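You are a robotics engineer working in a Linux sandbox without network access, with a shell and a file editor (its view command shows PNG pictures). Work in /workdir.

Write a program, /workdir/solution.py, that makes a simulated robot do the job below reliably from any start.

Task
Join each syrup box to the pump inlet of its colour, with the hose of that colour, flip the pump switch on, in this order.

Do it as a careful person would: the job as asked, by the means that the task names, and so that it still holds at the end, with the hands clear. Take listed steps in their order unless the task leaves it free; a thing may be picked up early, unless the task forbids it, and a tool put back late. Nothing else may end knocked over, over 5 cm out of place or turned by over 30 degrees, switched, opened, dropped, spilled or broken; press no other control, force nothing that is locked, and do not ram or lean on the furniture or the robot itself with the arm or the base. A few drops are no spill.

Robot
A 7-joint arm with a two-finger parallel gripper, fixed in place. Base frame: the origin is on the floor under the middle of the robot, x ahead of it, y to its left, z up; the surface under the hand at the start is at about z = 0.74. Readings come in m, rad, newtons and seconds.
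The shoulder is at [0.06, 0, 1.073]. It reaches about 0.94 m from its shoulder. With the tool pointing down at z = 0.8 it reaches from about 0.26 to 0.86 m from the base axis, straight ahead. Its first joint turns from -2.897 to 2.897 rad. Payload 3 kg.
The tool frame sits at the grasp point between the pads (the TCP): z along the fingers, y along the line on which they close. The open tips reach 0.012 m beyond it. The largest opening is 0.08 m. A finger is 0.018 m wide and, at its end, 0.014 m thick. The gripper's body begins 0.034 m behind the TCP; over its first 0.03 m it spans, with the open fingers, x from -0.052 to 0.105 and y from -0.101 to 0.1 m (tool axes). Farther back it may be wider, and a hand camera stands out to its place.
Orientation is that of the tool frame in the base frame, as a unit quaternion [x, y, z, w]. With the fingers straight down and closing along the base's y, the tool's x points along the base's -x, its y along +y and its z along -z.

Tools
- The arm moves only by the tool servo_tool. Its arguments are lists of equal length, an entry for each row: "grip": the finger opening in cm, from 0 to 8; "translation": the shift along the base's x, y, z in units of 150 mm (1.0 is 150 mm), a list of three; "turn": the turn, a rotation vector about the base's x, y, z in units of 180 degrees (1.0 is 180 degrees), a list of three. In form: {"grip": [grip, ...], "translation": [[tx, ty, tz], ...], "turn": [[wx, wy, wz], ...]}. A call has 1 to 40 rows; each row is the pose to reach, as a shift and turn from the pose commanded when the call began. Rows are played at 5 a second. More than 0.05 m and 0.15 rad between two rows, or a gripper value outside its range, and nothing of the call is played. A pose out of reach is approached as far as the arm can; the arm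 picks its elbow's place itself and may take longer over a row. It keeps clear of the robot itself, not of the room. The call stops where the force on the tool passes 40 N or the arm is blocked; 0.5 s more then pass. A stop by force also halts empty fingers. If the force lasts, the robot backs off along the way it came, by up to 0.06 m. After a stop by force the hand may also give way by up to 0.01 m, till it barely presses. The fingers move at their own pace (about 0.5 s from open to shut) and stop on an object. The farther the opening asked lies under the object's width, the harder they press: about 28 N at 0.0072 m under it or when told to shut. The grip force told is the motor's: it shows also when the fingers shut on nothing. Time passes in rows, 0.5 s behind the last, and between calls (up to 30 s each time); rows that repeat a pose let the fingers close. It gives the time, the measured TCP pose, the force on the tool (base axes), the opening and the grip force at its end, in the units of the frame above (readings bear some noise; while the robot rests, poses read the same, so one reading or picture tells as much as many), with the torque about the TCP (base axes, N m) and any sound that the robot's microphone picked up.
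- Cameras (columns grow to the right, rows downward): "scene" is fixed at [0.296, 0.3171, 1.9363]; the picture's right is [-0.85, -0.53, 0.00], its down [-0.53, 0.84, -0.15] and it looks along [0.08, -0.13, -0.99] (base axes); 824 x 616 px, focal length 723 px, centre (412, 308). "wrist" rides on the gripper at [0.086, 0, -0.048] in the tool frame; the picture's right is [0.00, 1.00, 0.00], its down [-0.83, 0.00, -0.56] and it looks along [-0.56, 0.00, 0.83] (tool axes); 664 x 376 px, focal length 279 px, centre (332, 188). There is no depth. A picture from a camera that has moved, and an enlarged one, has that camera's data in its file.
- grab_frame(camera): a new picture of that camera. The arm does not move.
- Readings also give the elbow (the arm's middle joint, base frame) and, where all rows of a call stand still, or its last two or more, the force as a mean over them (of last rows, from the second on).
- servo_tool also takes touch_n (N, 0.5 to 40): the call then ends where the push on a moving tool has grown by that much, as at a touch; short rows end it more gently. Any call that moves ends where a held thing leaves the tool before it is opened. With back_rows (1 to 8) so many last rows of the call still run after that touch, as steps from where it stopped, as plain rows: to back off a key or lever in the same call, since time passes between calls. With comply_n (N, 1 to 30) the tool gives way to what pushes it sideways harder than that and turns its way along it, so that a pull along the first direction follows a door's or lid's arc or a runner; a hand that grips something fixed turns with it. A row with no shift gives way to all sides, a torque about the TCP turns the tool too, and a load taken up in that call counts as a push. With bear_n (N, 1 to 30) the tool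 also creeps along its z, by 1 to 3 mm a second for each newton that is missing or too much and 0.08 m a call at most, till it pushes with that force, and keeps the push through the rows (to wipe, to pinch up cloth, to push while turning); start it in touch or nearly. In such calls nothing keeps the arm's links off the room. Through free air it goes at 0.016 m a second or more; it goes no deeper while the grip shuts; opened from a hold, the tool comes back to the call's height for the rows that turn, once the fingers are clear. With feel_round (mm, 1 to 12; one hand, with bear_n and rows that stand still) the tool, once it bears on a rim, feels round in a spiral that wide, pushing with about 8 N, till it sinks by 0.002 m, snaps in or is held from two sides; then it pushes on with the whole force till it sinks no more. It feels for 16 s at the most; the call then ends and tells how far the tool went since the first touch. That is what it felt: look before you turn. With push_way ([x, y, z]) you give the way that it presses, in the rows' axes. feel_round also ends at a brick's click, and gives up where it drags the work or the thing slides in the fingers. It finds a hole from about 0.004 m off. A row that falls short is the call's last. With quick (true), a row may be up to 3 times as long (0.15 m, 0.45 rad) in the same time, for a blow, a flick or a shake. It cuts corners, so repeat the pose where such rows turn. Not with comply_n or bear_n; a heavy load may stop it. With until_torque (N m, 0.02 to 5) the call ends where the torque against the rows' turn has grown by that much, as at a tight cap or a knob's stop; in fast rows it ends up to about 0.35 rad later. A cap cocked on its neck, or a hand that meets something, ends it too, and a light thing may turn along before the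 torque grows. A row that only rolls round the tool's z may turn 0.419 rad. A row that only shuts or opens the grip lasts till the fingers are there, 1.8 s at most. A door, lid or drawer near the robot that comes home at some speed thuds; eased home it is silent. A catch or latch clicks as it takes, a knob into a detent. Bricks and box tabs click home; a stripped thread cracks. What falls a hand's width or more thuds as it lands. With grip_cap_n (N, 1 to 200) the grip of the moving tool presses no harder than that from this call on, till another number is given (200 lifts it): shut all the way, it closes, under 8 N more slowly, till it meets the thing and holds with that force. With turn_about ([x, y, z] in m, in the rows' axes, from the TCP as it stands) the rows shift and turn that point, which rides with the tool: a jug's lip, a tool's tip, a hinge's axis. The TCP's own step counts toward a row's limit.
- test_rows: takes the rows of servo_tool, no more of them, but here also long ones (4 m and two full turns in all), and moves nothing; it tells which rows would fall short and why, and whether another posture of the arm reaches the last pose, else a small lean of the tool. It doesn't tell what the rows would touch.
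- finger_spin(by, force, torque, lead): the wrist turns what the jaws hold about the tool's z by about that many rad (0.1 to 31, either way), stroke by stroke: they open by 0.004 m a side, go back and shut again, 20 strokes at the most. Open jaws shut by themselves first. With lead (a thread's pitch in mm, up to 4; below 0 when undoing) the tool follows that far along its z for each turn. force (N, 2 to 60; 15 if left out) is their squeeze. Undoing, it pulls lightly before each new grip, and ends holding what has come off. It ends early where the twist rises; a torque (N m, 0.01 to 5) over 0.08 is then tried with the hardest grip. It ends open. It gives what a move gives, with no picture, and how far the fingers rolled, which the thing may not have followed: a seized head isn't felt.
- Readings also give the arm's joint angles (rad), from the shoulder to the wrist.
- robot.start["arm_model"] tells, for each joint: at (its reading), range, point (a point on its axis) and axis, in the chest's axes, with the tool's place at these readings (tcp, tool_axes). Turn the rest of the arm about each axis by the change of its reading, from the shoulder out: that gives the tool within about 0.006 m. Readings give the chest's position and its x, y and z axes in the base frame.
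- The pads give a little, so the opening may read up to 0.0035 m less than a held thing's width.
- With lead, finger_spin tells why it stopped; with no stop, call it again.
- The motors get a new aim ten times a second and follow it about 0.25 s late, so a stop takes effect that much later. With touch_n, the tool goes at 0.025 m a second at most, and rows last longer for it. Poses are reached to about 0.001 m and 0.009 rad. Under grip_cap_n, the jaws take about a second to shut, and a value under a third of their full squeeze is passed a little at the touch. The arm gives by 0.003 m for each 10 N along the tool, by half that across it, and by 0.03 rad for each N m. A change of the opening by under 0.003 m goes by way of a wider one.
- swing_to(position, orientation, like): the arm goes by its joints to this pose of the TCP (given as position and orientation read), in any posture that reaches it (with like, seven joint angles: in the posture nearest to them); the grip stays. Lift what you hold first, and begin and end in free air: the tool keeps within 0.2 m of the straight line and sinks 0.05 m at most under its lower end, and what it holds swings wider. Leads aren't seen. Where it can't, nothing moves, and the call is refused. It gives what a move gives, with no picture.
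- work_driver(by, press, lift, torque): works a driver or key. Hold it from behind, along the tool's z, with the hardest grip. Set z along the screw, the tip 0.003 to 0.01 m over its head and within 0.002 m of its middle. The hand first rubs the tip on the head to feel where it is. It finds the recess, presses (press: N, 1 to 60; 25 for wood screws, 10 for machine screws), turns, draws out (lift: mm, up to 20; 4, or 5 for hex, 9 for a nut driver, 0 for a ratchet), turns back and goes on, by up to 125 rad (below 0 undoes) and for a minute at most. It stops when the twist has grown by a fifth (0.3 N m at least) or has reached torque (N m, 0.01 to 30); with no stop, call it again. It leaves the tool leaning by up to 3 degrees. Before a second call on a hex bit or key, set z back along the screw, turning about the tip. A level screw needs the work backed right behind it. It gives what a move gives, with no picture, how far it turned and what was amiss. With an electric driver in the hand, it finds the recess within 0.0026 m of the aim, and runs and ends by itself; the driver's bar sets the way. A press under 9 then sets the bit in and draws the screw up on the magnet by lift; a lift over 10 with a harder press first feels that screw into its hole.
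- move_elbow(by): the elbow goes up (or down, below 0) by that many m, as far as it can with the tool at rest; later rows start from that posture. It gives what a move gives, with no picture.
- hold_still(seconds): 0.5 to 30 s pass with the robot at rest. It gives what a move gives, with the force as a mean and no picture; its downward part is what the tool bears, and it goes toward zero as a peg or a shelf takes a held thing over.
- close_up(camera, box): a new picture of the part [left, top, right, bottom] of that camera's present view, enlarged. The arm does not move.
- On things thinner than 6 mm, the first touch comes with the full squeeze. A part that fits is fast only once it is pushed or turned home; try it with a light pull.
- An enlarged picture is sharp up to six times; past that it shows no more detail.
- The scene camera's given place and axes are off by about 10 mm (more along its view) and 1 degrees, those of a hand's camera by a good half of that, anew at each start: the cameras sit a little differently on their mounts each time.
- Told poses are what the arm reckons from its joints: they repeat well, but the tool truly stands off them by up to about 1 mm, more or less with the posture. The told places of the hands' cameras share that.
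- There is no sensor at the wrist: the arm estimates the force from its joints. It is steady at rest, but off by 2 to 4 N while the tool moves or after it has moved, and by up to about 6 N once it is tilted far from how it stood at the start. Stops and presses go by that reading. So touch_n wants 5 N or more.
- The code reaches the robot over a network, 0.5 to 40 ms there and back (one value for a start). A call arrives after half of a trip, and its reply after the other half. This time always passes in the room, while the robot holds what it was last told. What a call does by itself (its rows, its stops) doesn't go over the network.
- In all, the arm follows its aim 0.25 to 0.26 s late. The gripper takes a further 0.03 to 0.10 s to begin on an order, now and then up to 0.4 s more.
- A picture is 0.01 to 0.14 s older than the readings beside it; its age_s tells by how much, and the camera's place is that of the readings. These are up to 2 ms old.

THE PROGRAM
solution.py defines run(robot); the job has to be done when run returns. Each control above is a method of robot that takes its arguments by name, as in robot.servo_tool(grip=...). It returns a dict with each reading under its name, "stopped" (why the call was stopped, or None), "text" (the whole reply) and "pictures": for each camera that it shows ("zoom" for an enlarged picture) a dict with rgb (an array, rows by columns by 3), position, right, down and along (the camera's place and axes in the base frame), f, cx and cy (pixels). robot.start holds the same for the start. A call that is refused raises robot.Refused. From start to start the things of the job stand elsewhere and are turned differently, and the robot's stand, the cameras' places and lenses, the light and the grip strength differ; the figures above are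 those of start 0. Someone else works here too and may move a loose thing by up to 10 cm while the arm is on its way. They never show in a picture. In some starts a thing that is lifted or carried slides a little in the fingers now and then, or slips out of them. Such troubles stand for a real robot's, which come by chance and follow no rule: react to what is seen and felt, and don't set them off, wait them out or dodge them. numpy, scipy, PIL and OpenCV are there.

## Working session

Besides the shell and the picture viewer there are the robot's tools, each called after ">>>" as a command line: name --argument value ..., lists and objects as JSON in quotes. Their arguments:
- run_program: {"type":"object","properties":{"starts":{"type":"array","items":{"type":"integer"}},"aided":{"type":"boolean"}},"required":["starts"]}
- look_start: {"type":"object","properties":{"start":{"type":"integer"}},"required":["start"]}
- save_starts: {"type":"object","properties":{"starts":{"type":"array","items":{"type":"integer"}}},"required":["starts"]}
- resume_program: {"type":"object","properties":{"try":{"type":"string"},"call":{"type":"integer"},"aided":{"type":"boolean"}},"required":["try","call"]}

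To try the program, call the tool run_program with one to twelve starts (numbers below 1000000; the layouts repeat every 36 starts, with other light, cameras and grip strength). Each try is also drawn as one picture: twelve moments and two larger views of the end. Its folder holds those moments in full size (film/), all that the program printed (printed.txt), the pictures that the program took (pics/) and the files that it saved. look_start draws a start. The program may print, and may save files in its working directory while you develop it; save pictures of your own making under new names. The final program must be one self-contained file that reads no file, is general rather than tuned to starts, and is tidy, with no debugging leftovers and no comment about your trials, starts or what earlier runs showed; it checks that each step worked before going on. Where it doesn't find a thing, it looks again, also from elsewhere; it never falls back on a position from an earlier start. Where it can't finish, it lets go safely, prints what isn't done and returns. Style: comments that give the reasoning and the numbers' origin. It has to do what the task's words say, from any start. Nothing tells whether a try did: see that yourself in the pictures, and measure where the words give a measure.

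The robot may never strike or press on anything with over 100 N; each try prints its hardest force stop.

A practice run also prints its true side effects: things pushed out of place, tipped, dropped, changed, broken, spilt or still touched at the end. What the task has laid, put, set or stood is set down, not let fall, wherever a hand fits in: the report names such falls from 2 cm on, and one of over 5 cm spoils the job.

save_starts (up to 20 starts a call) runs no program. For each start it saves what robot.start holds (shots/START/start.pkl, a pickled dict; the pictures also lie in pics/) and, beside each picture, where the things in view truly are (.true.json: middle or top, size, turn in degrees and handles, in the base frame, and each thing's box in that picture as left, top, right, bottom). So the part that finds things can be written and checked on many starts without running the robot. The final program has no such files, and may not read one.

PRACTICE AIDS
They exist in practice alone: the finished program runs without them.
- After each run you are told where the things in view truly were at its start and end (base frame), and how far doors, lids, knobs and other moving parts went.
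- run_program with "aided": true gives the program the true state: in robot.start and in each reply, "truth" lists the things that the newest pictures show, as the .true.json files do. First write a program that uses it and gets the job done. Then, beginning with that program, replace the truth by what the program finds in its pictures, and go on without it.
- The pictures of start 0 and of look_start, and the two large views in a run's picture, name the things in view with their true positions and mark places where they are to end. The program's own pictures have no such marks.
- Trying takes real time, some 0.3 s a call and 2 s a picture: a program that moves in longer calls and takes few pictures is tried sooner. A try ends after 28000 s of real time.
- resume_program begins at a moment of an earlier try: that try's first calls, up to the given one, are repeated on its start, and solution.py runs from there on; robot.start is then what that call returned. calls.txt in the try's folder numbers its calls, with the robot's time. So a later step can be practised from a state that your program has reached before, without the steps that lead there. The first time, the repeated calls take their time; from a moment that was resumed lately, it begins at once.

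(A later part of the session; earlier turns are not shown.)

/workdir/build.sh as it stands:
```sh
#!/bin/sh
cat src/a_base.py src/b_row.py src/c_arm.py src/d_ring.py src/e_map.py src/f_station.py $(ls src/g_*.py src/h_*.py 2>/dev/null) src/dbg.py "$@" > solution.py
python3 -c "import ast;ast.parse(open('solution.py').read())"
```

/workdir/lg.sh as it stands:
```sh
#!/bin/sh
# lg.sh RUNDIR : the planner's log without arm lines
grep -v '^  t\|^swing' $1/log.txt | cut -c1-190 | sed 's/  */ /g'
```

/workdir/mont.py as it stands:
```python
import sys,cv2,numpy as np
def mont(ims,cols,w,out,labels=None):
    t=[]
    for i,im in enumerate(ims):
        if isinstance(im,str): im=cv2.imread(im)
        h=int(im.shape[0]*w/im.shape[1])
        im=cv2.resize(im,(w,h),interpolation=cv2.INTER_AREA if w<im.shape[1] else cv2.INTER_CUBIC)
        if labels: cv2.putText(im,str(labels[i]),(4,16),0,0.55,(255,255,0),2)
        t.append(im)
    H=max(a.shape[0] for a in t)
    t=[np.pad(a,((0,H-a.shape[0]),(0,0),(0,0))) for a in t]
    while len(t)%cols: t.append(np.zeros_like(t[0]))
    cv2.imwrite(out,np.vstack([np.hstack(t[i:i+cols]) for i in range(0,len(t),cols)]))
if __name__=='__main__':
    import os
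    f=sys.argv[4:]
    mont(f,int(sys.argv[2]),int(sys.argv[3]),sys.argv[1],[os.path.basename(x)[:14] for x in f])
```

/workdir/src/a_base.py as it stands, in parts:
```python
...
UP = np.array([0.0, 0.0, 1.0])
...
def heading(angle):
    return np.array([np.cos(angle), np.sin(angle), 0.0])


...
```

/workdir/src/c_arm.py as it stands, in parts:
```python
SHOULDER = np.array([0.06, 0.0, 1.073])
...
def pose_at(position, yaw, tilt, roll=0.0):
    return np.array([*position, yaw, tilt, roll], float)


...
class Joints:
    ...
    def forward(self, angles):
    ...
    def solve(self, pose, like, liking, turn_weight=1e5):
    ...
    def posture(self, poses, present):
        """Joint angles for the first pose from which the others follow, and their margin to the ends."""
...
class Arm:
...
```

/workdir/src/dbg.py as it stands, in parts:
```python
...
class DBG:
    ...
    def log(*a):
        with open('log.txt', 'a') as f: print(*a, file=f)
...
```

```bash
cd /workdir; d=$(ls -d runs/* | tail -1); ./lg.sh $d; tail -1 $d/log.txt; python3 mont.py tmp/a.png 2 1000 $d/m0*.png
```

```text
cal 24 [2.9 1.7 4.5] [ 0.13 -0.12 -0.39] [0.52534888 0.2498021 0.00172317] 0.09140790989679848 [170. 158. 140.]
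box yellow 60 [-0.0003 -0.1725] yaw -0.4 med 0.08
box orange 60 [-0.0003 -0.2625] yaw 0.1 med 0.12
box green 60 [-3.000e-04 -3.524e-01] yaw 0.5 med 0.10
box red 60 [-0.0262 0.3544] yaw 19.4 med 0.12
box brown 60 [1.000e-04 2.621e-01] yaw 0.0 med 0.14
box blue 60 [1.000e-04 1.722e-01] yaw 0.5 med 0.09
push 1 19.394987312394505 0.021234807139773028
box blue 60 [0.0005 0.1718] yaw 0.3 med 0.08
box brown 60 [0.0005 0.2618] yaw 0.0 med 0.12
box red 60 [-0.0218 0.3698] yaw 14.7 med 0.09
edge -0.23899999999999993
MAP m000
pick? red inlet [-0.156 0.106] yaw -86 clear 0.056 beside 0.007 0 True
pick? brown inlet [-0.194 0.089] yaw -96 clear 0.088 beside 0.003 0 True
pick? blue inlet [-0.094 0.015] yaw -86 clear -0.005 beside 0.021 0 True
JOIN red inlet
fit red [0.3681 0.3585 0.7507] [-84.1 -2.8] bias -0.94 n [54, 52] agree 53.0
aim ('red', 'inlet') 35 [ 0.1 -0. 0.1] 36
SEATED ('red', 'inlet')
MAP m004
pick? brown inlet [-0.192 0.075] yaw -88 clear 0.048 beside 0.045 0 True
pick? blue inlet [-0.094 0.016] yaw -92 clear -0.008 beside 0.019 0 True
JOIN brown inlet
refused it found no way there; nothing moved
TROUBLE a swing was refused: it found no way there; nothing moved
MAP m005
pick? brown inlet [-0.192 0.075] yaw -90 clear 0.047 beside 0.045 1 True
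pick? blue inlet [-0.094 0.015] yaw -89 clear -0.006 beside 0.020 0 True
JOIN brown inlet
refused it found no way there; nothing moved
TROUBLE a swing was refused: it found no way there; nothing moved
MAP m006
pick? brown inlet [-0.192 0.074] yaw -88 clear 0.047 beside 0.045 2 True
pick? blue inlet [-0.094 0.016] yaw -89 clear -0.005 beside 0.021 0 True
shift? brown cost 1.4 missing 0.00 plug [-0.192 0.074] -88 to [-0.156 0.024] turn 30 grip [-0.196 0.105] [-80. 0.]
shift? blue cost 2.8 missing 0.00 plug [-0.094 0.016] -89 to [-0.119 0.016] turn 60 grip [-0.101 0.062] [58. 25.]
SHIFT blue
MAP m007
pick? brown inlet [-0.229 0.074] yaw -90 clear 0.084 beside 0.042 0 True
pick? blue inlet [-0.154 -0.011] yaw -81 clear 0.022 beside 0.000 0 True
JOIN brown inlet
refused it found no way there; nothing moved
TROUBLE a swing was refused: it found no way there; nothing moved
MAP m008
pick? blue inlet [-0.154 -0.01 ] yaw -81 clear 0.021 beside 0.000 0 True
shift? brown cost 4.9 missing 0.20 plug [-0.409 0.176] -149 to [-0.094 0.026] turn 90 grip [-0.229 0.284] [31. 0.]
shift? blue cost 1.6 missing 0.00 plug [-0.154 -0.01 ] -81 to [-0.169 0.015] turn 15 grip [-0.162 0.023] [-75. 0.]
SHIFT blue
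MAP m009
pick? blue inlet [-0.18 0.008] yaw -87 clear 0.038 beside 0.015 0 True
JOIN blue inlet
refused it found no way there; nothing moved
TROUBLE a swing was refused: it found no way there; nothing moved
MAP m010
pick? brown inlet [-0.23 0.074] yaw -90 clear 0.085 beside 0.018 1 True
pick? blue inlet [-0.18 0.009] yaw -86 clear 0.038 beside 0.015 1 True
JOIN blue inlet
refused it found no way there; nothing moved
TROUBLE a swing was refused: it found no way there; nothing moved
MAP m011
pick? brown inlet [-0.229 0.073] yaw -90 clear 0.084 beside 0.017 1 True
pick? blue inlet [-0.18 0.008] yaw -88 clear 0.037 beside 0.016 2 True
JOIN brown inlet
refused it found no way there; nothing moved
TROUBLE a swing was refused: it found no way there; nothing moved
MAP m012
pick? blue inlet [-0.18 0.009] yaw -85 clear 0.039 beside 0.015 2 True
shift? brown cost 3.7 missing 0.20 plug [-0.409 0.176] -149 to [-0.119 -0.024] turn 75 grip [-0.225 0.287] [36. 0.]
shift? blue cost 0.9 missing 0.00 plug [-0.18 0.009] -85 to [-0.119 -0.016] turn 45 grip [-0.187 0.04 ] [-67. 0.]
SHIFT blue
MAP m013
pick? blue inlet [-0.127 -0.032] yaw -66 clear 0.024 beside 0.018 0 True
JOIN blue inlet
fit blue [0.3948 0.2217 0.7497] [-63.7 -3.8] bias -0.92 n [55, 53] agree 53.5
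refused it found no way there; nothing moved
aim ('blue', 'inlet') 37 [ 0. -0.1 0.2] 40
SEATED ('blue', 'inlet')
MAP m017
shift? brown cost 3.5 missing 0.20 plug [-0.402 0.165] -145 to [-0.169 0.04 ] turn 75 grip [-0.233 0.282] [34. 0.]
SHIFT brown
MAP m018
MAP m018
```

```bash
cd /workdir; d=runs/014_start33; python3 mont.py tmp/a.png 2 900 $d/m004.png $d/m007.png $d/m008.png $d/m013.png $d/m017.png $d/m018.png; grep -B3 refused $d/log.txt | cut -c1-150 | sed -n '1,4p;16,20p;36,40p'; grep -A14 'SHIFT brown' $d/log.txt | cut -c1-150
```

```text
JOIN brown inlet
swing 1.2 [-0.7 -1.2  1.5  2.3  0.9  1.4  1.8] margin 0.32
  t96.1 [0.3884, 0.4331, 0.9845] [-42.1, -8.4, -2.1] F [-0.9, -0.6, 2.7] w 0.0255 q [0.2, 0.1, 0.7, 2.2, 0.1, 0.9, 1.6]   
refused it found no way there; nothing moved
refused it found no way there; nothing moved
TROUBLE a swing was refused: it found no way there; nothing moved
--
JOIN blue inlet
swing 1.3 [-0.7 -1.4  1.4  2.5  1.   1.5  1.5] margin 0.34
--
  t242.8 [0.3882, 0.2327, 0.8347] [-63.7, 16.2, -0.1] F [1.6, -0.5, 3.5] w 0.0144 q [-1.1, -0.4, 1.9, 2.7, 0.3, 0.4, 1.7]   
swing 4.2 [ 0.8  0.3 -0.2  2.5 -1.   0.2  1.5] margin 0.44
  t243.7 [0.4014, 0.2486, 0.8373] [-51.0, 19.7, 0.6] F [0.9, -0.4, 2.7] w 0.0144 q [-1.1, -0.4, 2.0, 2.6, 0.2, 0.4, 1.6]   
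refused it found no way there; nothing moved
SHIFT brown
swing 0.6 [ 1.2  0.3 -0.   2.1 -0.   0.8  0.6] margin 0.93
  t285.4 [0.2912, 0.531, 0.9398] [33.7, -0.1, -0.2] F [2.1, -0.7, 2.7] w 0.0255 q [1.1, 0.3, 0.0, 2.1, -0.0, 0.8, 0.6]   
  t286.7 [0.2921, 0.5313, 0.8125] [34.1, 0.1, -0.0] F [0.9, -1.0, 2.9] w 0.0255 q [1.1, 0.5, 0.0, 2.1, -0.0, 0.5, 0.6]   
  t287.6 [0.2919, 0.5315, 0.7735] [34.1, 0.1, -0.0] F [1.7, -1.8, 1.5] w 0.0255 q [1.1, 0.6, 0.0, 2.1, -0.0, 0.5, 0.6]   
  t289.5 [0.2918, 0.5314, 0.7528] [34.1, 0.1, -0.0] F [0.7, 0.2, 3.3] w 0.0255 q [1.1, 0.6, 0.0, 2.1, -0.0, 0.4, 0.6]   
  t290.5 [0.2917, 0.5315, 0.7528] [34.1, 0.1, -0.0] F [0.8, 0.2, 3.0] w 0.0052 q [1.1, 0.6, 0.0, 2.1, -0.0, 0.4, 0.6]   
  t292.8 [0.2917, 0.5307, 0.8825] [34.1, -0.0, 0.0] F [-1.1, -1.9, 0.0] w 0.0052 q [1.1, 0.4, 0.0, 2.1, -0.0, 0.7, 0.6]   
swing 2.7 [ 1.1  0.3 -0.   2.3 -0.   0.6 -0.8] margin 0.75
  t294.1 [0.2892, 0.5148, 0.883] [58.7, 0.1, 0.1] F [-0.1, -0.1, 1.6] w 0.0052 q [1.1, 0.3, 0.0, 2.2, -0.0, 0.6, 0.1]   
  t295.5 [0.288, 0.499, 0.8834] [83.7, 0.0, -0.2] F [0.0, -1.1, 3.1] w 0.0052 q [1.1, 0.3, -0.0, 2.2, 0.0, 0.6, -0.3]   
  t296.8 [0.2871, 0.4823, 0.8829] [108.8, -0.1, -0.1] F [0.5, -1.9, 0.7] w 0.0052 q [1.1, 0.3, 0.1, 2.3, -0.0, 0.6, -0.7]   
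  t298.5 [0.2868, 0.4824, 0.7741] [108.7, -0.1, -0.1] F [1.0, -2.7, 3.0] w 0.0052 q [1.1, 0.5, 0.0, 2.3, -0.0, 0.4, -0.7]   
  t300.4 [0.2865, 0.4827, 0.754] [108.7, -0.1, -0.1] F [-0.5, -3.2, 3.5] w 0.0052 q [1.1, 0.6, 0.0, 2.2, -0.1, 0.3, -0.7]   
  t301.4 [0.2865, 0.4827, 0.754] [108.7, -0.1, -0.1] F [0.1, -2.8, 2.7] w 0.0263 q [1.1, 0.6, 0.0, 2.2, -0.1, 0.3, -0.7]   
```

View /workdir/tmp/a.png

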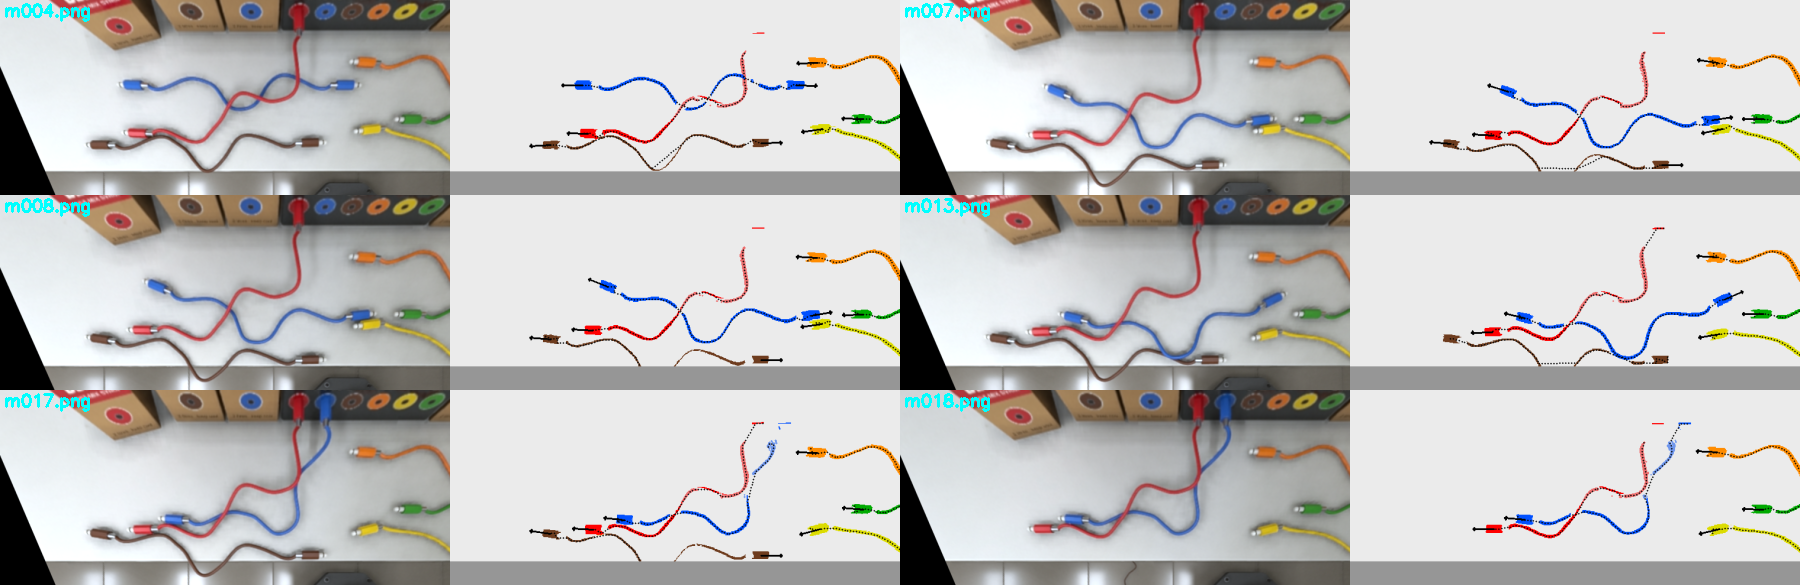

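```bash
cd /workdir; grep -n ' 96.1 s\| 9[3-7].. s' runs/014_start33/calls.txt; cp shots/33/start.pkl tmp/s33.pkl
python3 - <<'E'
import pickle
s=pickle.load(open('/workdir/shots/33/start.pkl','rb'))
open('/workdir/e9.py','w').write('MODEL=%r\n'%{k:s[k] for k in ('arm_model','chest position','chest axes')}+'''
def run(robot):
    robot.start.update(MODEL)
    arm=Arm(robot); J=arm.joints; rad=np.radians
    np.set_printoptions(precision=2,suppress=True)
    def sw(q,name,like=True):
        p,R,_=J.forward(np.array(q))
        try:
            t=arm.reply['t']
            r=robot.swing_to(position=p.tolist(),orientation=Rotation.from_matrix(R).as_quat().tolist(),**(dict(like=list(q)) if like else {}))
            arm.reply=r; print(name,np.array(q),'->',np.array(r['joint angles']),'dt %.1f'%(r['t']-t),r['stopped'])
        except robot.Refused as e: print(name,np.array(q),'refused',e)
    q0=arm.angles
    g=pose_at([0.333,0.337,0.94],rad(-88),rad(20))
    q1,m=J.posture([g],q0); print(q1,m)
    for f in (0.25,0.5,0.75,1): sw(q0+(q1-q0)*f,'lin%.2f'%f)
    q2,m=J.solve(g,np.array([2.2,1.0,-1.4,2.3,0.9,1.4,1.8]),np.ones(7)); print(q2,m)
    sw(q2,'unflipped')
    sw(q2,'free',False)
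    sw(q0,'back')
    sw(q2,'free from q0',False)
''')
E
./build.sh e9.py
```

```text
71:71 93.0 s swing_to
72:72 93.0 s grab_frame
73:73 96.1 s swing_to
74:74 96.9 s servo_tool
75:75 97.8 s servo_tool
```

>>> resume_program --try "014_start33" --call 73

```text
start 33: the program ran to its end; ended at 105 s after 8 calls; force stops 0; side effects: none; picture: runs/015_start33/film.png
truly, at the start (base frame, m): brown hose middle [0.333, 0.517, 0.744]; brown hose plug middle [0.337, 0.695, 0.748], turned 3.0 degrees; brown hose plug middle [0.33, 0.339, 0.748], turned 178.0 degrees; orange hose middle [0.455, 0.056, 0.744]; orange hose plug middle [0.468, 0.234, 0.748], turned -3.0 degrees; orange hose plug middle [0.448, -0.122, 0.748], turned 177.0 degrees; red hose middle [0.356, 0.535, 0.748]; red hose plug middle [0.353, 0.714, 0.748], turned 176.0 degrees; red hose plug middle [0.369, 0.355, 0.748], turned 6.0 degrees; green hose middle [0.369, -0.02, 0.744]; green hose plug middle [0.372, 0.158, 0.748], turned 0.0 degrees; green hose plug middle [0.372, -0.198, 0.748], turned 180.0 degrees; blue hose middle [0.426, 0.444, 0.744]; blue hose plug middle [0.43, 0.624, 0.748], turned -2.0 degrees; blue hose plug middle [0.43, 0.266, 0.748], turned -180.0 degrees; yellow hose middle [0.334, 0.044, 0.746]
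truly, at the end (base frame, m): brown hose middle [0.325, 0.501, 0.744]; brown hose plug middle [0.329, 0.678, 0.748], turned 0.0 degrees; brown hose plug middle [0.333, 0.325, 0.748], turned -178.0 degrees; orange hose middle [0.455, 0.056, 0.744]; orange hose plug middle [0.468, 0.234, 0.748], turned -3.0 degrees; orange hose plug middle [0.448, -0.122, 0.748], turned 177.0 degrees; red hose middle [0.39, 0.447, 0.763]; red hose plug middle [0.349, 0.616, 0.748], turned 177.0 degrees; red hose plug middle [0.513, 0.35, 0.785], turned 90.0 degrees; green hose middle [0.369, -0.02, 0.744]; green hose plug middle [0.372, 0.158, 0.748], turned 0.0 degrees; green hose plug middle [0.372, -0.198, 0.748], turned 180.0 degrees; blue hose middle [0.426, 0.444, 0.744]; blue hose plug middle [0.43, 0.624, 0.748], turned -2.0 degrees; blue hose plug middle [0.43, 0.266, 0.748], turned -180.0 degrees; yellow hose middle [0.334, 0.044, 0.746]
[-0.67 -1.22  1.5   2.32  0.91  1.44  1.76] 0.3181127785127462
lin0.25 [ 0.01 -0.2   0.87  2.21  0.29  1.03  1.62] -> [ 0.02 -0.2   0.86  2.21  0.29  1.03  1.62] dt 1.3 None
lin0.50 [-0.22 -0.54  1.08  2.24  0.5   1.17  1.67] -> [-0.21 -0.53  1.07  2.24  0.48  1.16  1.68] dt 1.3 None
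lin0.75 [-0.45 -0.88  1.29  2.28  0.71  1.3   1.71] refused it found no way there; nothing moved
lin1.00 [-0.67 -1.22  1.5   2.32  0.91  1.44  1.76] refused it found no way there; nothing moved
[ 2.47  1.24 -1.64  2.32  0.92  1.45  1.75] 0.3257918909869697
unflipped [ 2.47  1.24 -1.64  2.32  0.92  1.45  1.75] refused it found no way there; nothing moved
free [ 2.47  1.24 -1.64  2.32  0.92  1.45  1.75] -> [-0.65 -0.81  1.56  2.35  0.6   1.19  1.99] dt 1.5 None
back [0.23 0.13 0.66 2.17 0.08 0.9  1.58] -> [0.21 0.14 0.68 2.17 0.08 0.9  1.58] dt 2.3 None
free from q0 [ 2.47  1.24 -1.64  2.32  0.92  1.45  1.75] -> [-0.65 -0.81  1.56  2.36  0.6   1.18  1.99] dt 2.2 None
```

```bash
cd /workdir; cat > e10.py <<'E'
def run(robot):
    arm=Arm(robot); J=arm.joints; rad=np.radians
    rng=np.random.default_rng(1); out=[]
    for az,r,z in ((0,0.45,1.0),(50,0.45,1.0),(-30,0.6,1.0)):
        p=SHOULDER*[1,1,0]+r*heading(rad(az))+z*UP
        for sgn in (1,-1):
            g=pose_at(p,rad(az),0.0)
            q,m=J.posture([g],arm.angles)
            def sw(q):
                P,R,_=J.forward(q)
                try:
                    arm.reply=robot.swing_to(position=P.tolist(),orientation=Rotation.from_matrix(R).as_quat().tolist(),like=q.tolist())
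                    return abs(arm.angles-q).max()
                except robot.Refused as e: return -1
            sw(q)
            for k in range(9):
                Jc=J.forward(q)[2]; n=np.linalg.svd(Jc)[2][-1]
                n=n*np.sign(n[4] if k==0 else n@last)*(sgn if k==0 else 1); last=n
                q,m=J.solve(g,q+0.35*n,np.ones(7))
                res=sw(q)
                DBG.log(az,sgn,np.round(q,2).tolist(),'m %.2f'%m,'res %.2f'%res,arm.reply['elbow'] if res>=0 else '')
                if res<0 or m<0: break
            sw(J.posture([g],np.zeros(7))[0])
E
./build.sh e10.py
```

```text
(no output)
```

>>> run_program --starts '[33]'

```text
start 33: the program ran to its end; ended at 84 s after 65 calls; force stops 0; side effects: none; picture: runs/016_start33/film.png
truly, at the start (base frame, m): brown hose middle [0.333, 0.517, 0.744]; brown hose plug middle [0.337, 0.695, 0.748], turned 3.0 degrees; brown hose plug middle [0.33, 0.339, 0.748], turned 178.0 degrees; orange hose middle [0.455, 0.056, 0.744]; orange hose plug middle [0.468, 0.234, 0.748], turned -3.0 degrees; orange hose plug middle [0.448, -0.122, 0.748], turned 177.0 degrees; red hose middle [0.356, 0.535, 0.748]; red hose plug middle [0.353, 0.714, 0.748], turned 176.0 degrees; red hose plug middle [0.369, 0.355, 0.748], turned 6.0 degrees; green hose middle [0.369, -0.02, 0.744]; green hose plug middle [0.372, 0.158, 0.748], turned 0.0 degrees; green hose plug middle [0.372, -0.198, 0.748], turned 180.0 degrees; blue hose middle [0.426, 0.444, 0.744]; blue hose plug middle [0.43, 0.624, 0.748], turned -2.0 degrees; blue hose plug middle [0.43, 0.266, 0.748], turned -180.0 degrees; yellow hose middle [0.334, 0.044, 0.746]
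truly, at the end (base frame, m): brown hose middle [0.333, 0.517, 0.744]; brown hose plug middle [0.337, 0.695, 0.748], turned 3.0 degrees; brown hose plug middle [0.33, 0.339, 0.748], turned 178.0 degrees; orange hose middle [0.455, 0.056, 0.744]; orange hose plug middle [0.468, 0.234, 0.748], turned -3.0 degrees; orange hose plug middle [0.448, -0.122, 0.748], turned 177.0 degrees; red hose middle [0.356, 0.535, 0.748]; red hose plug middle [0.353, 0.714, 0.748], turned 176.0 degrees; red hose plug middle [0.369, 0.355, 0.748], turned 6.0 degrees; green hose middle [0.369, -0.02, 0.744]; green hose plug middle [0.372, 0.158, 0.748], turned 0.0 degrees; green hose plug middle [0.372, -0.198, 0.748], turned 180.0 degrees; blue hose middle [0.426, 0.444, 0.744]; blue hose plug middle [0.43, 0.624, 0.748], turned -2.0 degrees; blue hose plug middle [0.43, 0.266, 0.748], turned -180.0 degrees; yellow hose middle [0.334, 0.044, 0.746]
```

```bash
cd /workdir; d=$(ls -d runs/* | tail -1); cat $d/log.txt
```

```text
0 1 [-0.24, -0.2, 0.24, 2.49, 0.06, 0.85, -0.05] m 0.55 res 0.02 [0.08, 0.014, 1.3989]
0 1 [-0.48, -0.22, 0.48, 2.49, 0.13, 0.86, -0.1] m 0.55 res 0.08 [0.0799, 0.0271, 1.3979]
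0 1 [-0.72, -0.26, 0.71, 2.48, 0.22, 0.87, -0.17] m 0.55 res 0.04 [0.08, 0.0489, 1.395]
0 1 [-0.94, -0.32, 0.92, 2.48, 0.33, 0.89, -0.25] m 0.56 res 0.06 [0.0812, 0.0741, 1.39]
0 1 [-1.13, -0.43, 1.1, 2.47, 0.48, 0.94, -0.36] m 0.57 res 0.06 [0.0829, 0.1068, 1.381]
0 1 [-1.27, -0.58, 1.23, 2.45, 0.65, 1.02, -0.49] m 0.59 res 0.05 [0.088, 0.1528, 1.3603]
0 1 [-1.38, -0.78, 1.29, 2.43, 0.83, 1.15, -0.62] m 0.61 res 0.07 [0.095, 0.2, 1.3291]
0 1 [-1.46, -0.99, 1.31, 2.4, 0.99, 1.31, -0.73] m 0.63 res 0.08 [0.1069, 0.247, 1.282]
0 1 [-1.54, -1.22, 1.3, 2.38, 1.14, 1.5, -0.81] m 0.51 res 0.03 [0.132, 0.2949, 1.192]
0 -1 [0.24, -0.2, -0.24, 2.49, -0.06, 0.85, 0.05] m 0.55 res 0.07 [0.079, -0.0108, 1.3988]
0 -1 [0.48, -0.22, -0.48, 2.49, -0.13, 0.86, 0.1] m 0.55 res 0.04 [0.0791, -0.0301, 1.398]
0 -1 [0.72, -0.26, -0.71, 2.48, -0.22, 0.87, 0.17] m 0.55 res 0.01 [0.0799, -0.0531, 1.395]
0 -1 [0.94, -0.32, -0.93, 2.48, -0.33, 0.89, 0.25] m 0.56 res 0.06 [0.081, -0.074, 1.3902]
0 -1 [1.13, -0.43, -1.1, 2.47, -0.48, 0.94, 0.36] m 0.57 res 0.06 [0.0831, -0.107, 1.3813]
0 -1 [1.27, -0.58, -1.23, 2.45, -0.65, 1.02, 0.49] m 0.59 res 0.06 [0.0871, -0.151, 1.3608]
0 -1 [1.38, -0.78, -1.29, 2.43, -0.83, 1.15, 0.62] m 0.61 res 0.05 [0.1009, -0.2272, 1.304]
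0 -1 [1.46, -0.99, -1.31, 2.4, -0.99, 1.31, 0.72] m 0.63 res 0.08 [0.106, -0.2461, 1.283]
0 -1 [1.54, -1.22, -1.3, 2.38, -1.14, 1.5, 0.81] m 0.51 res 0.09 [0.1219, -0.282, 1.2248]
50 1 [0.63, -0.2, 0.24, 2.49, 0.06, 0.85, -0.05] m 0.55 res 0.02 [0.061, 0.0241, 1.3989]
50 1 [0.39, -0.22, 0.48, 2.49, 0.13, 0.86, -0.1] m 0.55 res 0.02 [0.0481, 0.0351, 1.398]
50 1 [0.16, -0.26, 0.71, 2.48, 0.22, 0.87, -0.17] m 0.55 res 0.05 [0.0351, 0.0461, 1.3951]
50 1 [-0.06, -0.32, 0.92, 2.48, 0.33, 0.89, -0.25] m 0.56 res 0.00 [0.011, 0.0701, 1.3879]
50 1 [-0.25, -0.43, 1.1, 2.47, 0.48, 0.94, -0.36] m 0.57 res 0.01 [-0.0159, 0.095, 1.3758]
50 1 [-0.4, -0.58, 1.22, 2.45, 0.65, 1.02, -0.49] m 0.59 res 0.04 [-0.0409, 0.121, 1.3589]
50 1 [-0.51, -0.78, 1.29, 2.43, 0.83, 1.15, -0.62] m 0.61 res 0.06 [-0.0727, 0.157, 1.3271]
50 1 [-0.59, -0.99, 1.31, 2.4, 0.99, 1.31, -0.73] m 0.63 res -1.00 
50 -1 [1.11, -0.2, -0.24, 2.49, -0.06, 0.85, 0.05] m 0.55 res 0.02 [0.0831, 0.006, 1.3992]
50 -1 [1.35, -0.22, -0.48, 2.49, -0.13, 0.86, 0.1] m 0.55 res 0.09 [0.093, -0.0012, 1.398]
50 -1 [1.59, -0.26, -0.71, 2.48, -0.22, 0.87, 0.17] m 0.55 res 0.03 [0.1121, -0.017, 1.395]
50 -1 [1.81, -0.32, -0.92, 2.48, -0.33, 0.89, 0.25] m 0.56 res 0.09 [0.1261, -0.028, 1.392]
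50 -1 [2.0, -0.43, -1.1, 2.47, -0.48, 0.94, 0.36] m 0.57 res 0.07 [0.1543, -0.049, 1.382]
50 -1 [2.14, -0.58, -1.22, 2.45, -0.65, 1.02, 0.49] m 0.59 res 0.07 [0.191, -0.0752, 1.363]
50 -1 [2.25, -0.78, -1.29, 2.43, -0.83, 1.15, 0.62] m 0.61 res 0.07 [0.236, -0.102, 1.3281]
50 -1 [2.34, -0.99, -1.31, 2.4, -0.99, 1.31, 0.73] m 0.53 res 0.09 [0.278, -0.1219, 1.2838]
50 -1 [2.41, -1.22, -1.3, 2.38, -1.14, 1.5, 0.81] m 0.45 res 0.10 [0.3148, -0.1331, 1.2279]
-30 1 [-0.29, 0.23, -0.25, 1.96, 0.07, 0.95, -0.05] m 1.08 res 0.02 [0.198, -0.064, 1.362]
-30 1 [-0.06, 0.26, -0.49, 1.96, 0.15, 0.96, -0.1] m 1.08 res 0.03 [0.206, -0.05, 1.3611]
-30 1 [0.16, 0.3, -0.73, 1.96, 0.24, 0.97, -0.16] m 1.08 res 0.00 [0.2189, -0.0301, 1.357]
-30 1 [0.36, 0.38, -0.96, 1.95, 0.36, 1.0, -0.24] m 1.09 res 0.06 [0.2282, -0.0141, 1.3521]
-30 1 [0.51, 0.5, -1.15, 1.94, 0.52, 1.05, -0.35] m 1.10 res 0.04 [0.248, 0.0161, 1.3391]
-30 1 [0.61, 0.66, -1.31, 1.92, 0.71, 1.14, -0.46] m 1.07 res 0.00 [0.2769, 0.0552, 1.311]
-30 1 [0.66, 0.85, -1.45, 1.9, 0.9, 1.27, -0.56] m 0.88 res 0.06 [0.2958, 0.0779, 1.2851]
-30 1 [0.67, 1.06, -1.57, 1.88, 1.08, 1.42, -0.64] m 0.67 res 0.07 [0.3201, 0.101, 1.2429]
-30 1 [0.66, 1.27, -1.68, 1.86, 1.25, 1.59, -0.7] m 0.46 res 0.07 [0.3411, 0.116, 1.194]
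-30 -1 [-0.76, 0.23, 0.25, 1.96, -0.07, 0.95, 0.05] m 1.08 res 0.02 [0.1839, -0.0878, 1.3623]
-30 -1 [-0.99, 0.26, 0.49, 1.96, -0.15, 0.96, 0.1] m 1.08 res 0.01 [0.1749, -0.1039, 1.36]
-30 -1 [-1.21, 0.3, 0.73, 1.96, -0.24, 0.97, 0.16] m 1.08 res 0.04 [0.167, -0.1192, 1.3579]
-30 -1 [-1.41, 0.37, 0.96, 1.95, -0.36, 1.0, 0.24] m 1.09 res 0.03 [0.1551, -0.1428, 1.351]
-30 -1 [-1.56, 0.49, 1.15, 1.94, -0.52, 1.05, 0.35] m 1.10 res 0.05 [0.141, -0.1698, 1.3401]
-30 -1 [-1.66, 0.66, 1.31, 1.92, -0.71, 1.14, 0.46] m 1.07 res 0.05 [0.1249, -0.2049, 1.319]
-30 -1 [-1.71, 0.85, 1.45, 1.9, -0.9, 1.27, 0.56] m 0.88 res 0.06 [0.111, -0.2419, 1.286]
-30 -1 [-1.72, 1.06, 1.57, 1.88, -1.08, 1.42, 0.64] m 0.67 res 0.02 [0.0999, -0.288, 1.223]
-30 -1 [-1.7, 1.27, 1.68, 1.86, -1.25, 1.59, 0.7] m 0.46 res 0.08 [0.1, -0.2999, 1.1961]
```

```bash
cd /workdir && ls && wc -l src/* && cat build.sh lg.sh lib.py && cat src/a_base.py src/b_row.py
```

```text
build.sh
col.py
e1.py
e10.py
e2.py
e3.py
e4.py
e5.py
e6.py
e7.py
e8.py
e9.py
lg.sh
lib.py
m1.py
m2.py
m3.py
mont.py
pics
rows.pkl
runs
shots
solution.py
src
st1.py
start0
t_box.py
t_cal.py
t_col.py
t_kin.py
t_lay.py
t_map.py
t_ring.py
t_row.py
tmp
xlib.py
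  121 src/a_base.py
   33 src/b_row.py
  176 src/c_arm.py
   49 src/d_ring.py
   46 src/dbg.py
  169 src/e_map.py
  180 src/f_station.py
  146 src/g_plan.py
  282 src/h_job.py
 1202 total
#!/bin/sh
cat src/a_base.py src/b_row.py src/c_arm.py src/d_ring.py src/e_map.py src/f_station.py $(ls src/g_*.py src/h_*.py 2>/dev/null) src/dbg.py "$@" > solution.py
python3 -c "import ast;ast.parse(open('solution.py').read())"
#!/bin/sh
# lg.sh RUNDIR : the planner's log without arm lines
grep -v '^  t\|^swing' $1/log.txt | cut -c1-190 | sed 's/  */ /g'
import pickle,json,glob,time,sys,os
from mont import mont
exec(''.join(open(f).read() for f in sorted(glob.glob('/workdir/src/[a-z]_*.py'))+['/workdir/src/dbg.py']))
np.set_printoptions(precision=3,suppress=True,linewidth=220)
DBG.log=staticmethod(print)
def load_map(f):
    pics,white,mount,row,edge,ports,seated=pickle.load(open(f,'rb'))
    st=Station(Frame(*row)); st.edge=edge; st.ports={k:Frame(*v) for k,v in ports.items()}; st.seated=seated
    return [View(P,white,mount) for P in pics],st
import cv2
import numpy as np
from scipy.optimize import least_squares
from scipy.sparse.csgraph import dijkstra, minimum_spanning_tree
from scipy.spatial.distance import cdist
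from scipy.spatial.transform import Rotation

TABLE = 0.74
BOX_TOP, BOX_DEPTH, BOX_HALF, LABEL_DEPTH = 0.89, 0.20, 0.043, 0.05
PUMP_TOP, PUMP_HALF = 0.84, 0.125
PORT_Z = 0.785
BOX_SLOTS = (-0.352, -0.262, -0.172, 0.172, 0.262, 0.352)
INLET_SLOTS = (-0.10, -0.06, -0.02, 0.02, 0.06, 0.10)
INLET_RING, BOX_RING = 0.01475, 0.01665
PUMP_DEPTH = 0.20
PLUG_RADIUS, HOSE_RADIUS = 0.008, 0.004
PLUG_HALF, TIP_LENGTH, FERRULE_LENGTH = 0.015, 0.012, 0.010
UP = np.array([0.0, 0.0, 1.0])

HUES = {"red": (-20, 7), "brown": (7, 37), "orange": (7, 37), "yellow": (37, 70),
        "green": (85, 160), "blue": (195, 250)}
ORANGE_CHROMA = 0.37
UNSEEN, BARE = 0, 1
LABELS = {colour: k for k, colour in enumerate(HUES, 2)}
CARDBOARD = ((24, 42), (0.25, 0.66), (0.60, 1.5))


def heading(angle):
    return np.array([np.cos(angle), np.sin(angle), 0.0])


def turn(axis, angle):
    return Rotation.from_rotvec(np.asarray(axis, float) * angle).as_matrix()


def wrap(angle):
    return (angle + np.pi) % (2 * np.pi) - np.pi


def grid(*axes):
    return np.stack(np.meshgrid(*axes, indexing="ij"), -1).reshape(-1, len(axes))


def disc(diameter):
    return cv2.getStructuringElement(cv2.MORPH_ELLIPSE, (diameter, diameter))


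def label_of(hue, chroma):
    labels = np.full(np.shape(hue), BARE)
    for colour, (low, high) in HUES.items():
        labels[(hue >= low) & (hue < high)] = LABELS[colour]
    return np.where((labels == LABELS["orange"]) & (chroma < ORANGE_CHROMA), LABELS["brown"], labels)


class Frame:
    def __init__(self, origin, yaw):
        self.origin, self.yaw = np.array([origin[0], origin[1], 0.0]), yaw
        self.axes = turn(UP, yaw)

    def world(self, local):
        return np.asarray(local, float) @ self.axes.T + self.origin

    def local(self, world):
        return (np.asarray(world, float) - self.origin) @ self.axes


class Trouble(Exception):
    """A step did not work; the hand is empty or must be emptied before the next."""


class View:
    def __init__(self, picture, white=None, mount=None):
        self.rgb = picture["rgb"]
        self.told_origin = np.array(picture["position"], float)
        self.told_axes = np.array([picture[k] for k in ("right", "down", "along")], float).T
        self.f, self.centre = picture["f"], np.array([picture["cx"], picture["cy"]], float)
        self.size = np.array(self.rgb.shape[1::-1])
        self.remount(np.zeros(6) if mount is None else mount)
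        self.balance(self.guess_white() if white is None else white)

    def remount(self, mount):
        self.origin = self.told_origin + self.told_axes @ mount[:3]
        self.axes = self.told_axes @ Rotation.from_rotvec(mount[3:]).as_matrix()

    def guess_white(self):
        pixels = self.rgb[::4, ::4].reshape(-1, 3).astype(float)
        pale = pixels[pixels.min(1) >= np.percentile(pixels.min(1), 75)]
        return np.median(pale, 0)

    def balance(self, white):
        self.white = white
        self.image = cv2.GaussianBlur(self.rgb.astype(np.float32), (0, 0), 0.6) / np.float32(white)
        self.hsv = cv2.cvtColor(self.image, cv2.COLOR_RGB2HSV)
        self.hsv[..., 0] = (self.hsv[..., 0] + 60) % 360 - 60

    def labels(self, blur=5):
        hue, saturation, value = np.moveaxis(self.hsv, -1, 0)
        chroma = saturation * value
        strongest = cv2.dilate(saturation, disc(blur))
        painted = (saturation > 0.5 * strongest) & (strongest > 0.27) & (chroma > 0.07)
        return np.where(painted, label_of(hue, cv2.dilate(chroma, disc(blur))), BARE).astype(np.uint8)

    def project(self, points):
        local = (np.asarray(points, float) - self.origin) @ self.axes
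        return self.centre + self.f * local[..., :2] / np.maximum(local[..., 2:], 1e-6)

    def rays(self, pixels):
        flat = (np.asarray(pixels, float) - self.centre) / self.f
        return flat @ self.axes[:, :2].T + self.axes[:, 2]

    def on_plane(self, pixels, point, normal):
        rays = self.rays(pixels)
        return self.origin + rays * (((point - self.origin) @ normal) / (rays @ normal))[..., None]

    def sample(self, image, points, blend=cv2.INTER_LINEAR):
        # Pixel k covers k to k + 1, so its middle is at k + 0.5.
        pixels = np.clip(self.project(points) - 0.5, -1e4, 1e4).astype(np.float32)
        shape = pixels.shape[:-1]
        pixels = pixels.reshape(-1, shape[-1], 2)
        values = cv2.remap(image, pixels[..., 0], pixels[..., 1], blend)
        return values.reshape(shape + image.shape[2:])


def find_row(views):
    step, reach = 0.01, 1.3
    line = np.arange(-reach, reach, step)
    plane = grid(line, line, [0.0]).reshape(len(line), len(line), 3)
    maps = np.zeros((3, len(line), len(line)), np.float32)
    for view in views:
        card = cv2.inRange(view.hsv, *np.transpose(CARDBOARD)).astype(np.float32) / 255
        label = np.float32((view.labels() > BARE) & (view.hsv[..., 1] > 0.4)) * (1 - card)
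        dark = ((view.hsv[..., 2] < 0.6) & (view.hsv[..., 1] < 0.3)).astype(np.float32)
        for k, (mask, z) in enumerate(((card, BOX_TOP), (label, BOX_TOP), (dark, PUMP_TOP))):
            maps[k] = np.maximum(maps[k], view.sample(cv2.blur(mask, (5, 5)), plane + z * UP))
    patch = np.arange(-45, 46) * step
    patch = grid(patch, patch, [0.0]).reshape(91, 91, 3)
    best = (-np.inf, None)
    for yaw in np.radians(np.arange(-180, 180, 2)):
        u, v, _ = np.moveaxis(Frame((0, 0), yaw).local(patch), -1, 0)
        boxes = (abs(v) > PUMP_HALF) & (abs(v) < BOX_SLOTS[-1] + BOX_HALF)
        card = boxes & (u > LABEL_DEPTH) & (u < BOX_DEPTH)
        label = boxes & (u > 0) & (u < LABEL_DEPTH)
        pump = (abs(v) < PUMP_HALF) & (u > 0) & (u < 0.16)
        share = [m / m.sum() for m in (card, label, pump)]
        kernels = (share[0] - 0.5 * share[1] - share[2], share[1] - share[0], 0.5 * share[2])
        score = sum(cv2.filter2D(m, -1, k.astype(np.float32), borderType=cv2.BORDER_CONSTANT)
                    for m, k in zip(maps, kernels))
        # The ports face the robot and lie within its reach.
        ahead = plane @ heading(yaw)
        score[(ahead < 0.3) | (np.linalg.norm(plane, axis=-1) > 1.0)] = -np.inf
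        at = np.unravel_index(score.argmax(), score.shape)
        if score[at] > best[0]:
            best = (score[at], Frame(plane[at], yaw))
    return best
```

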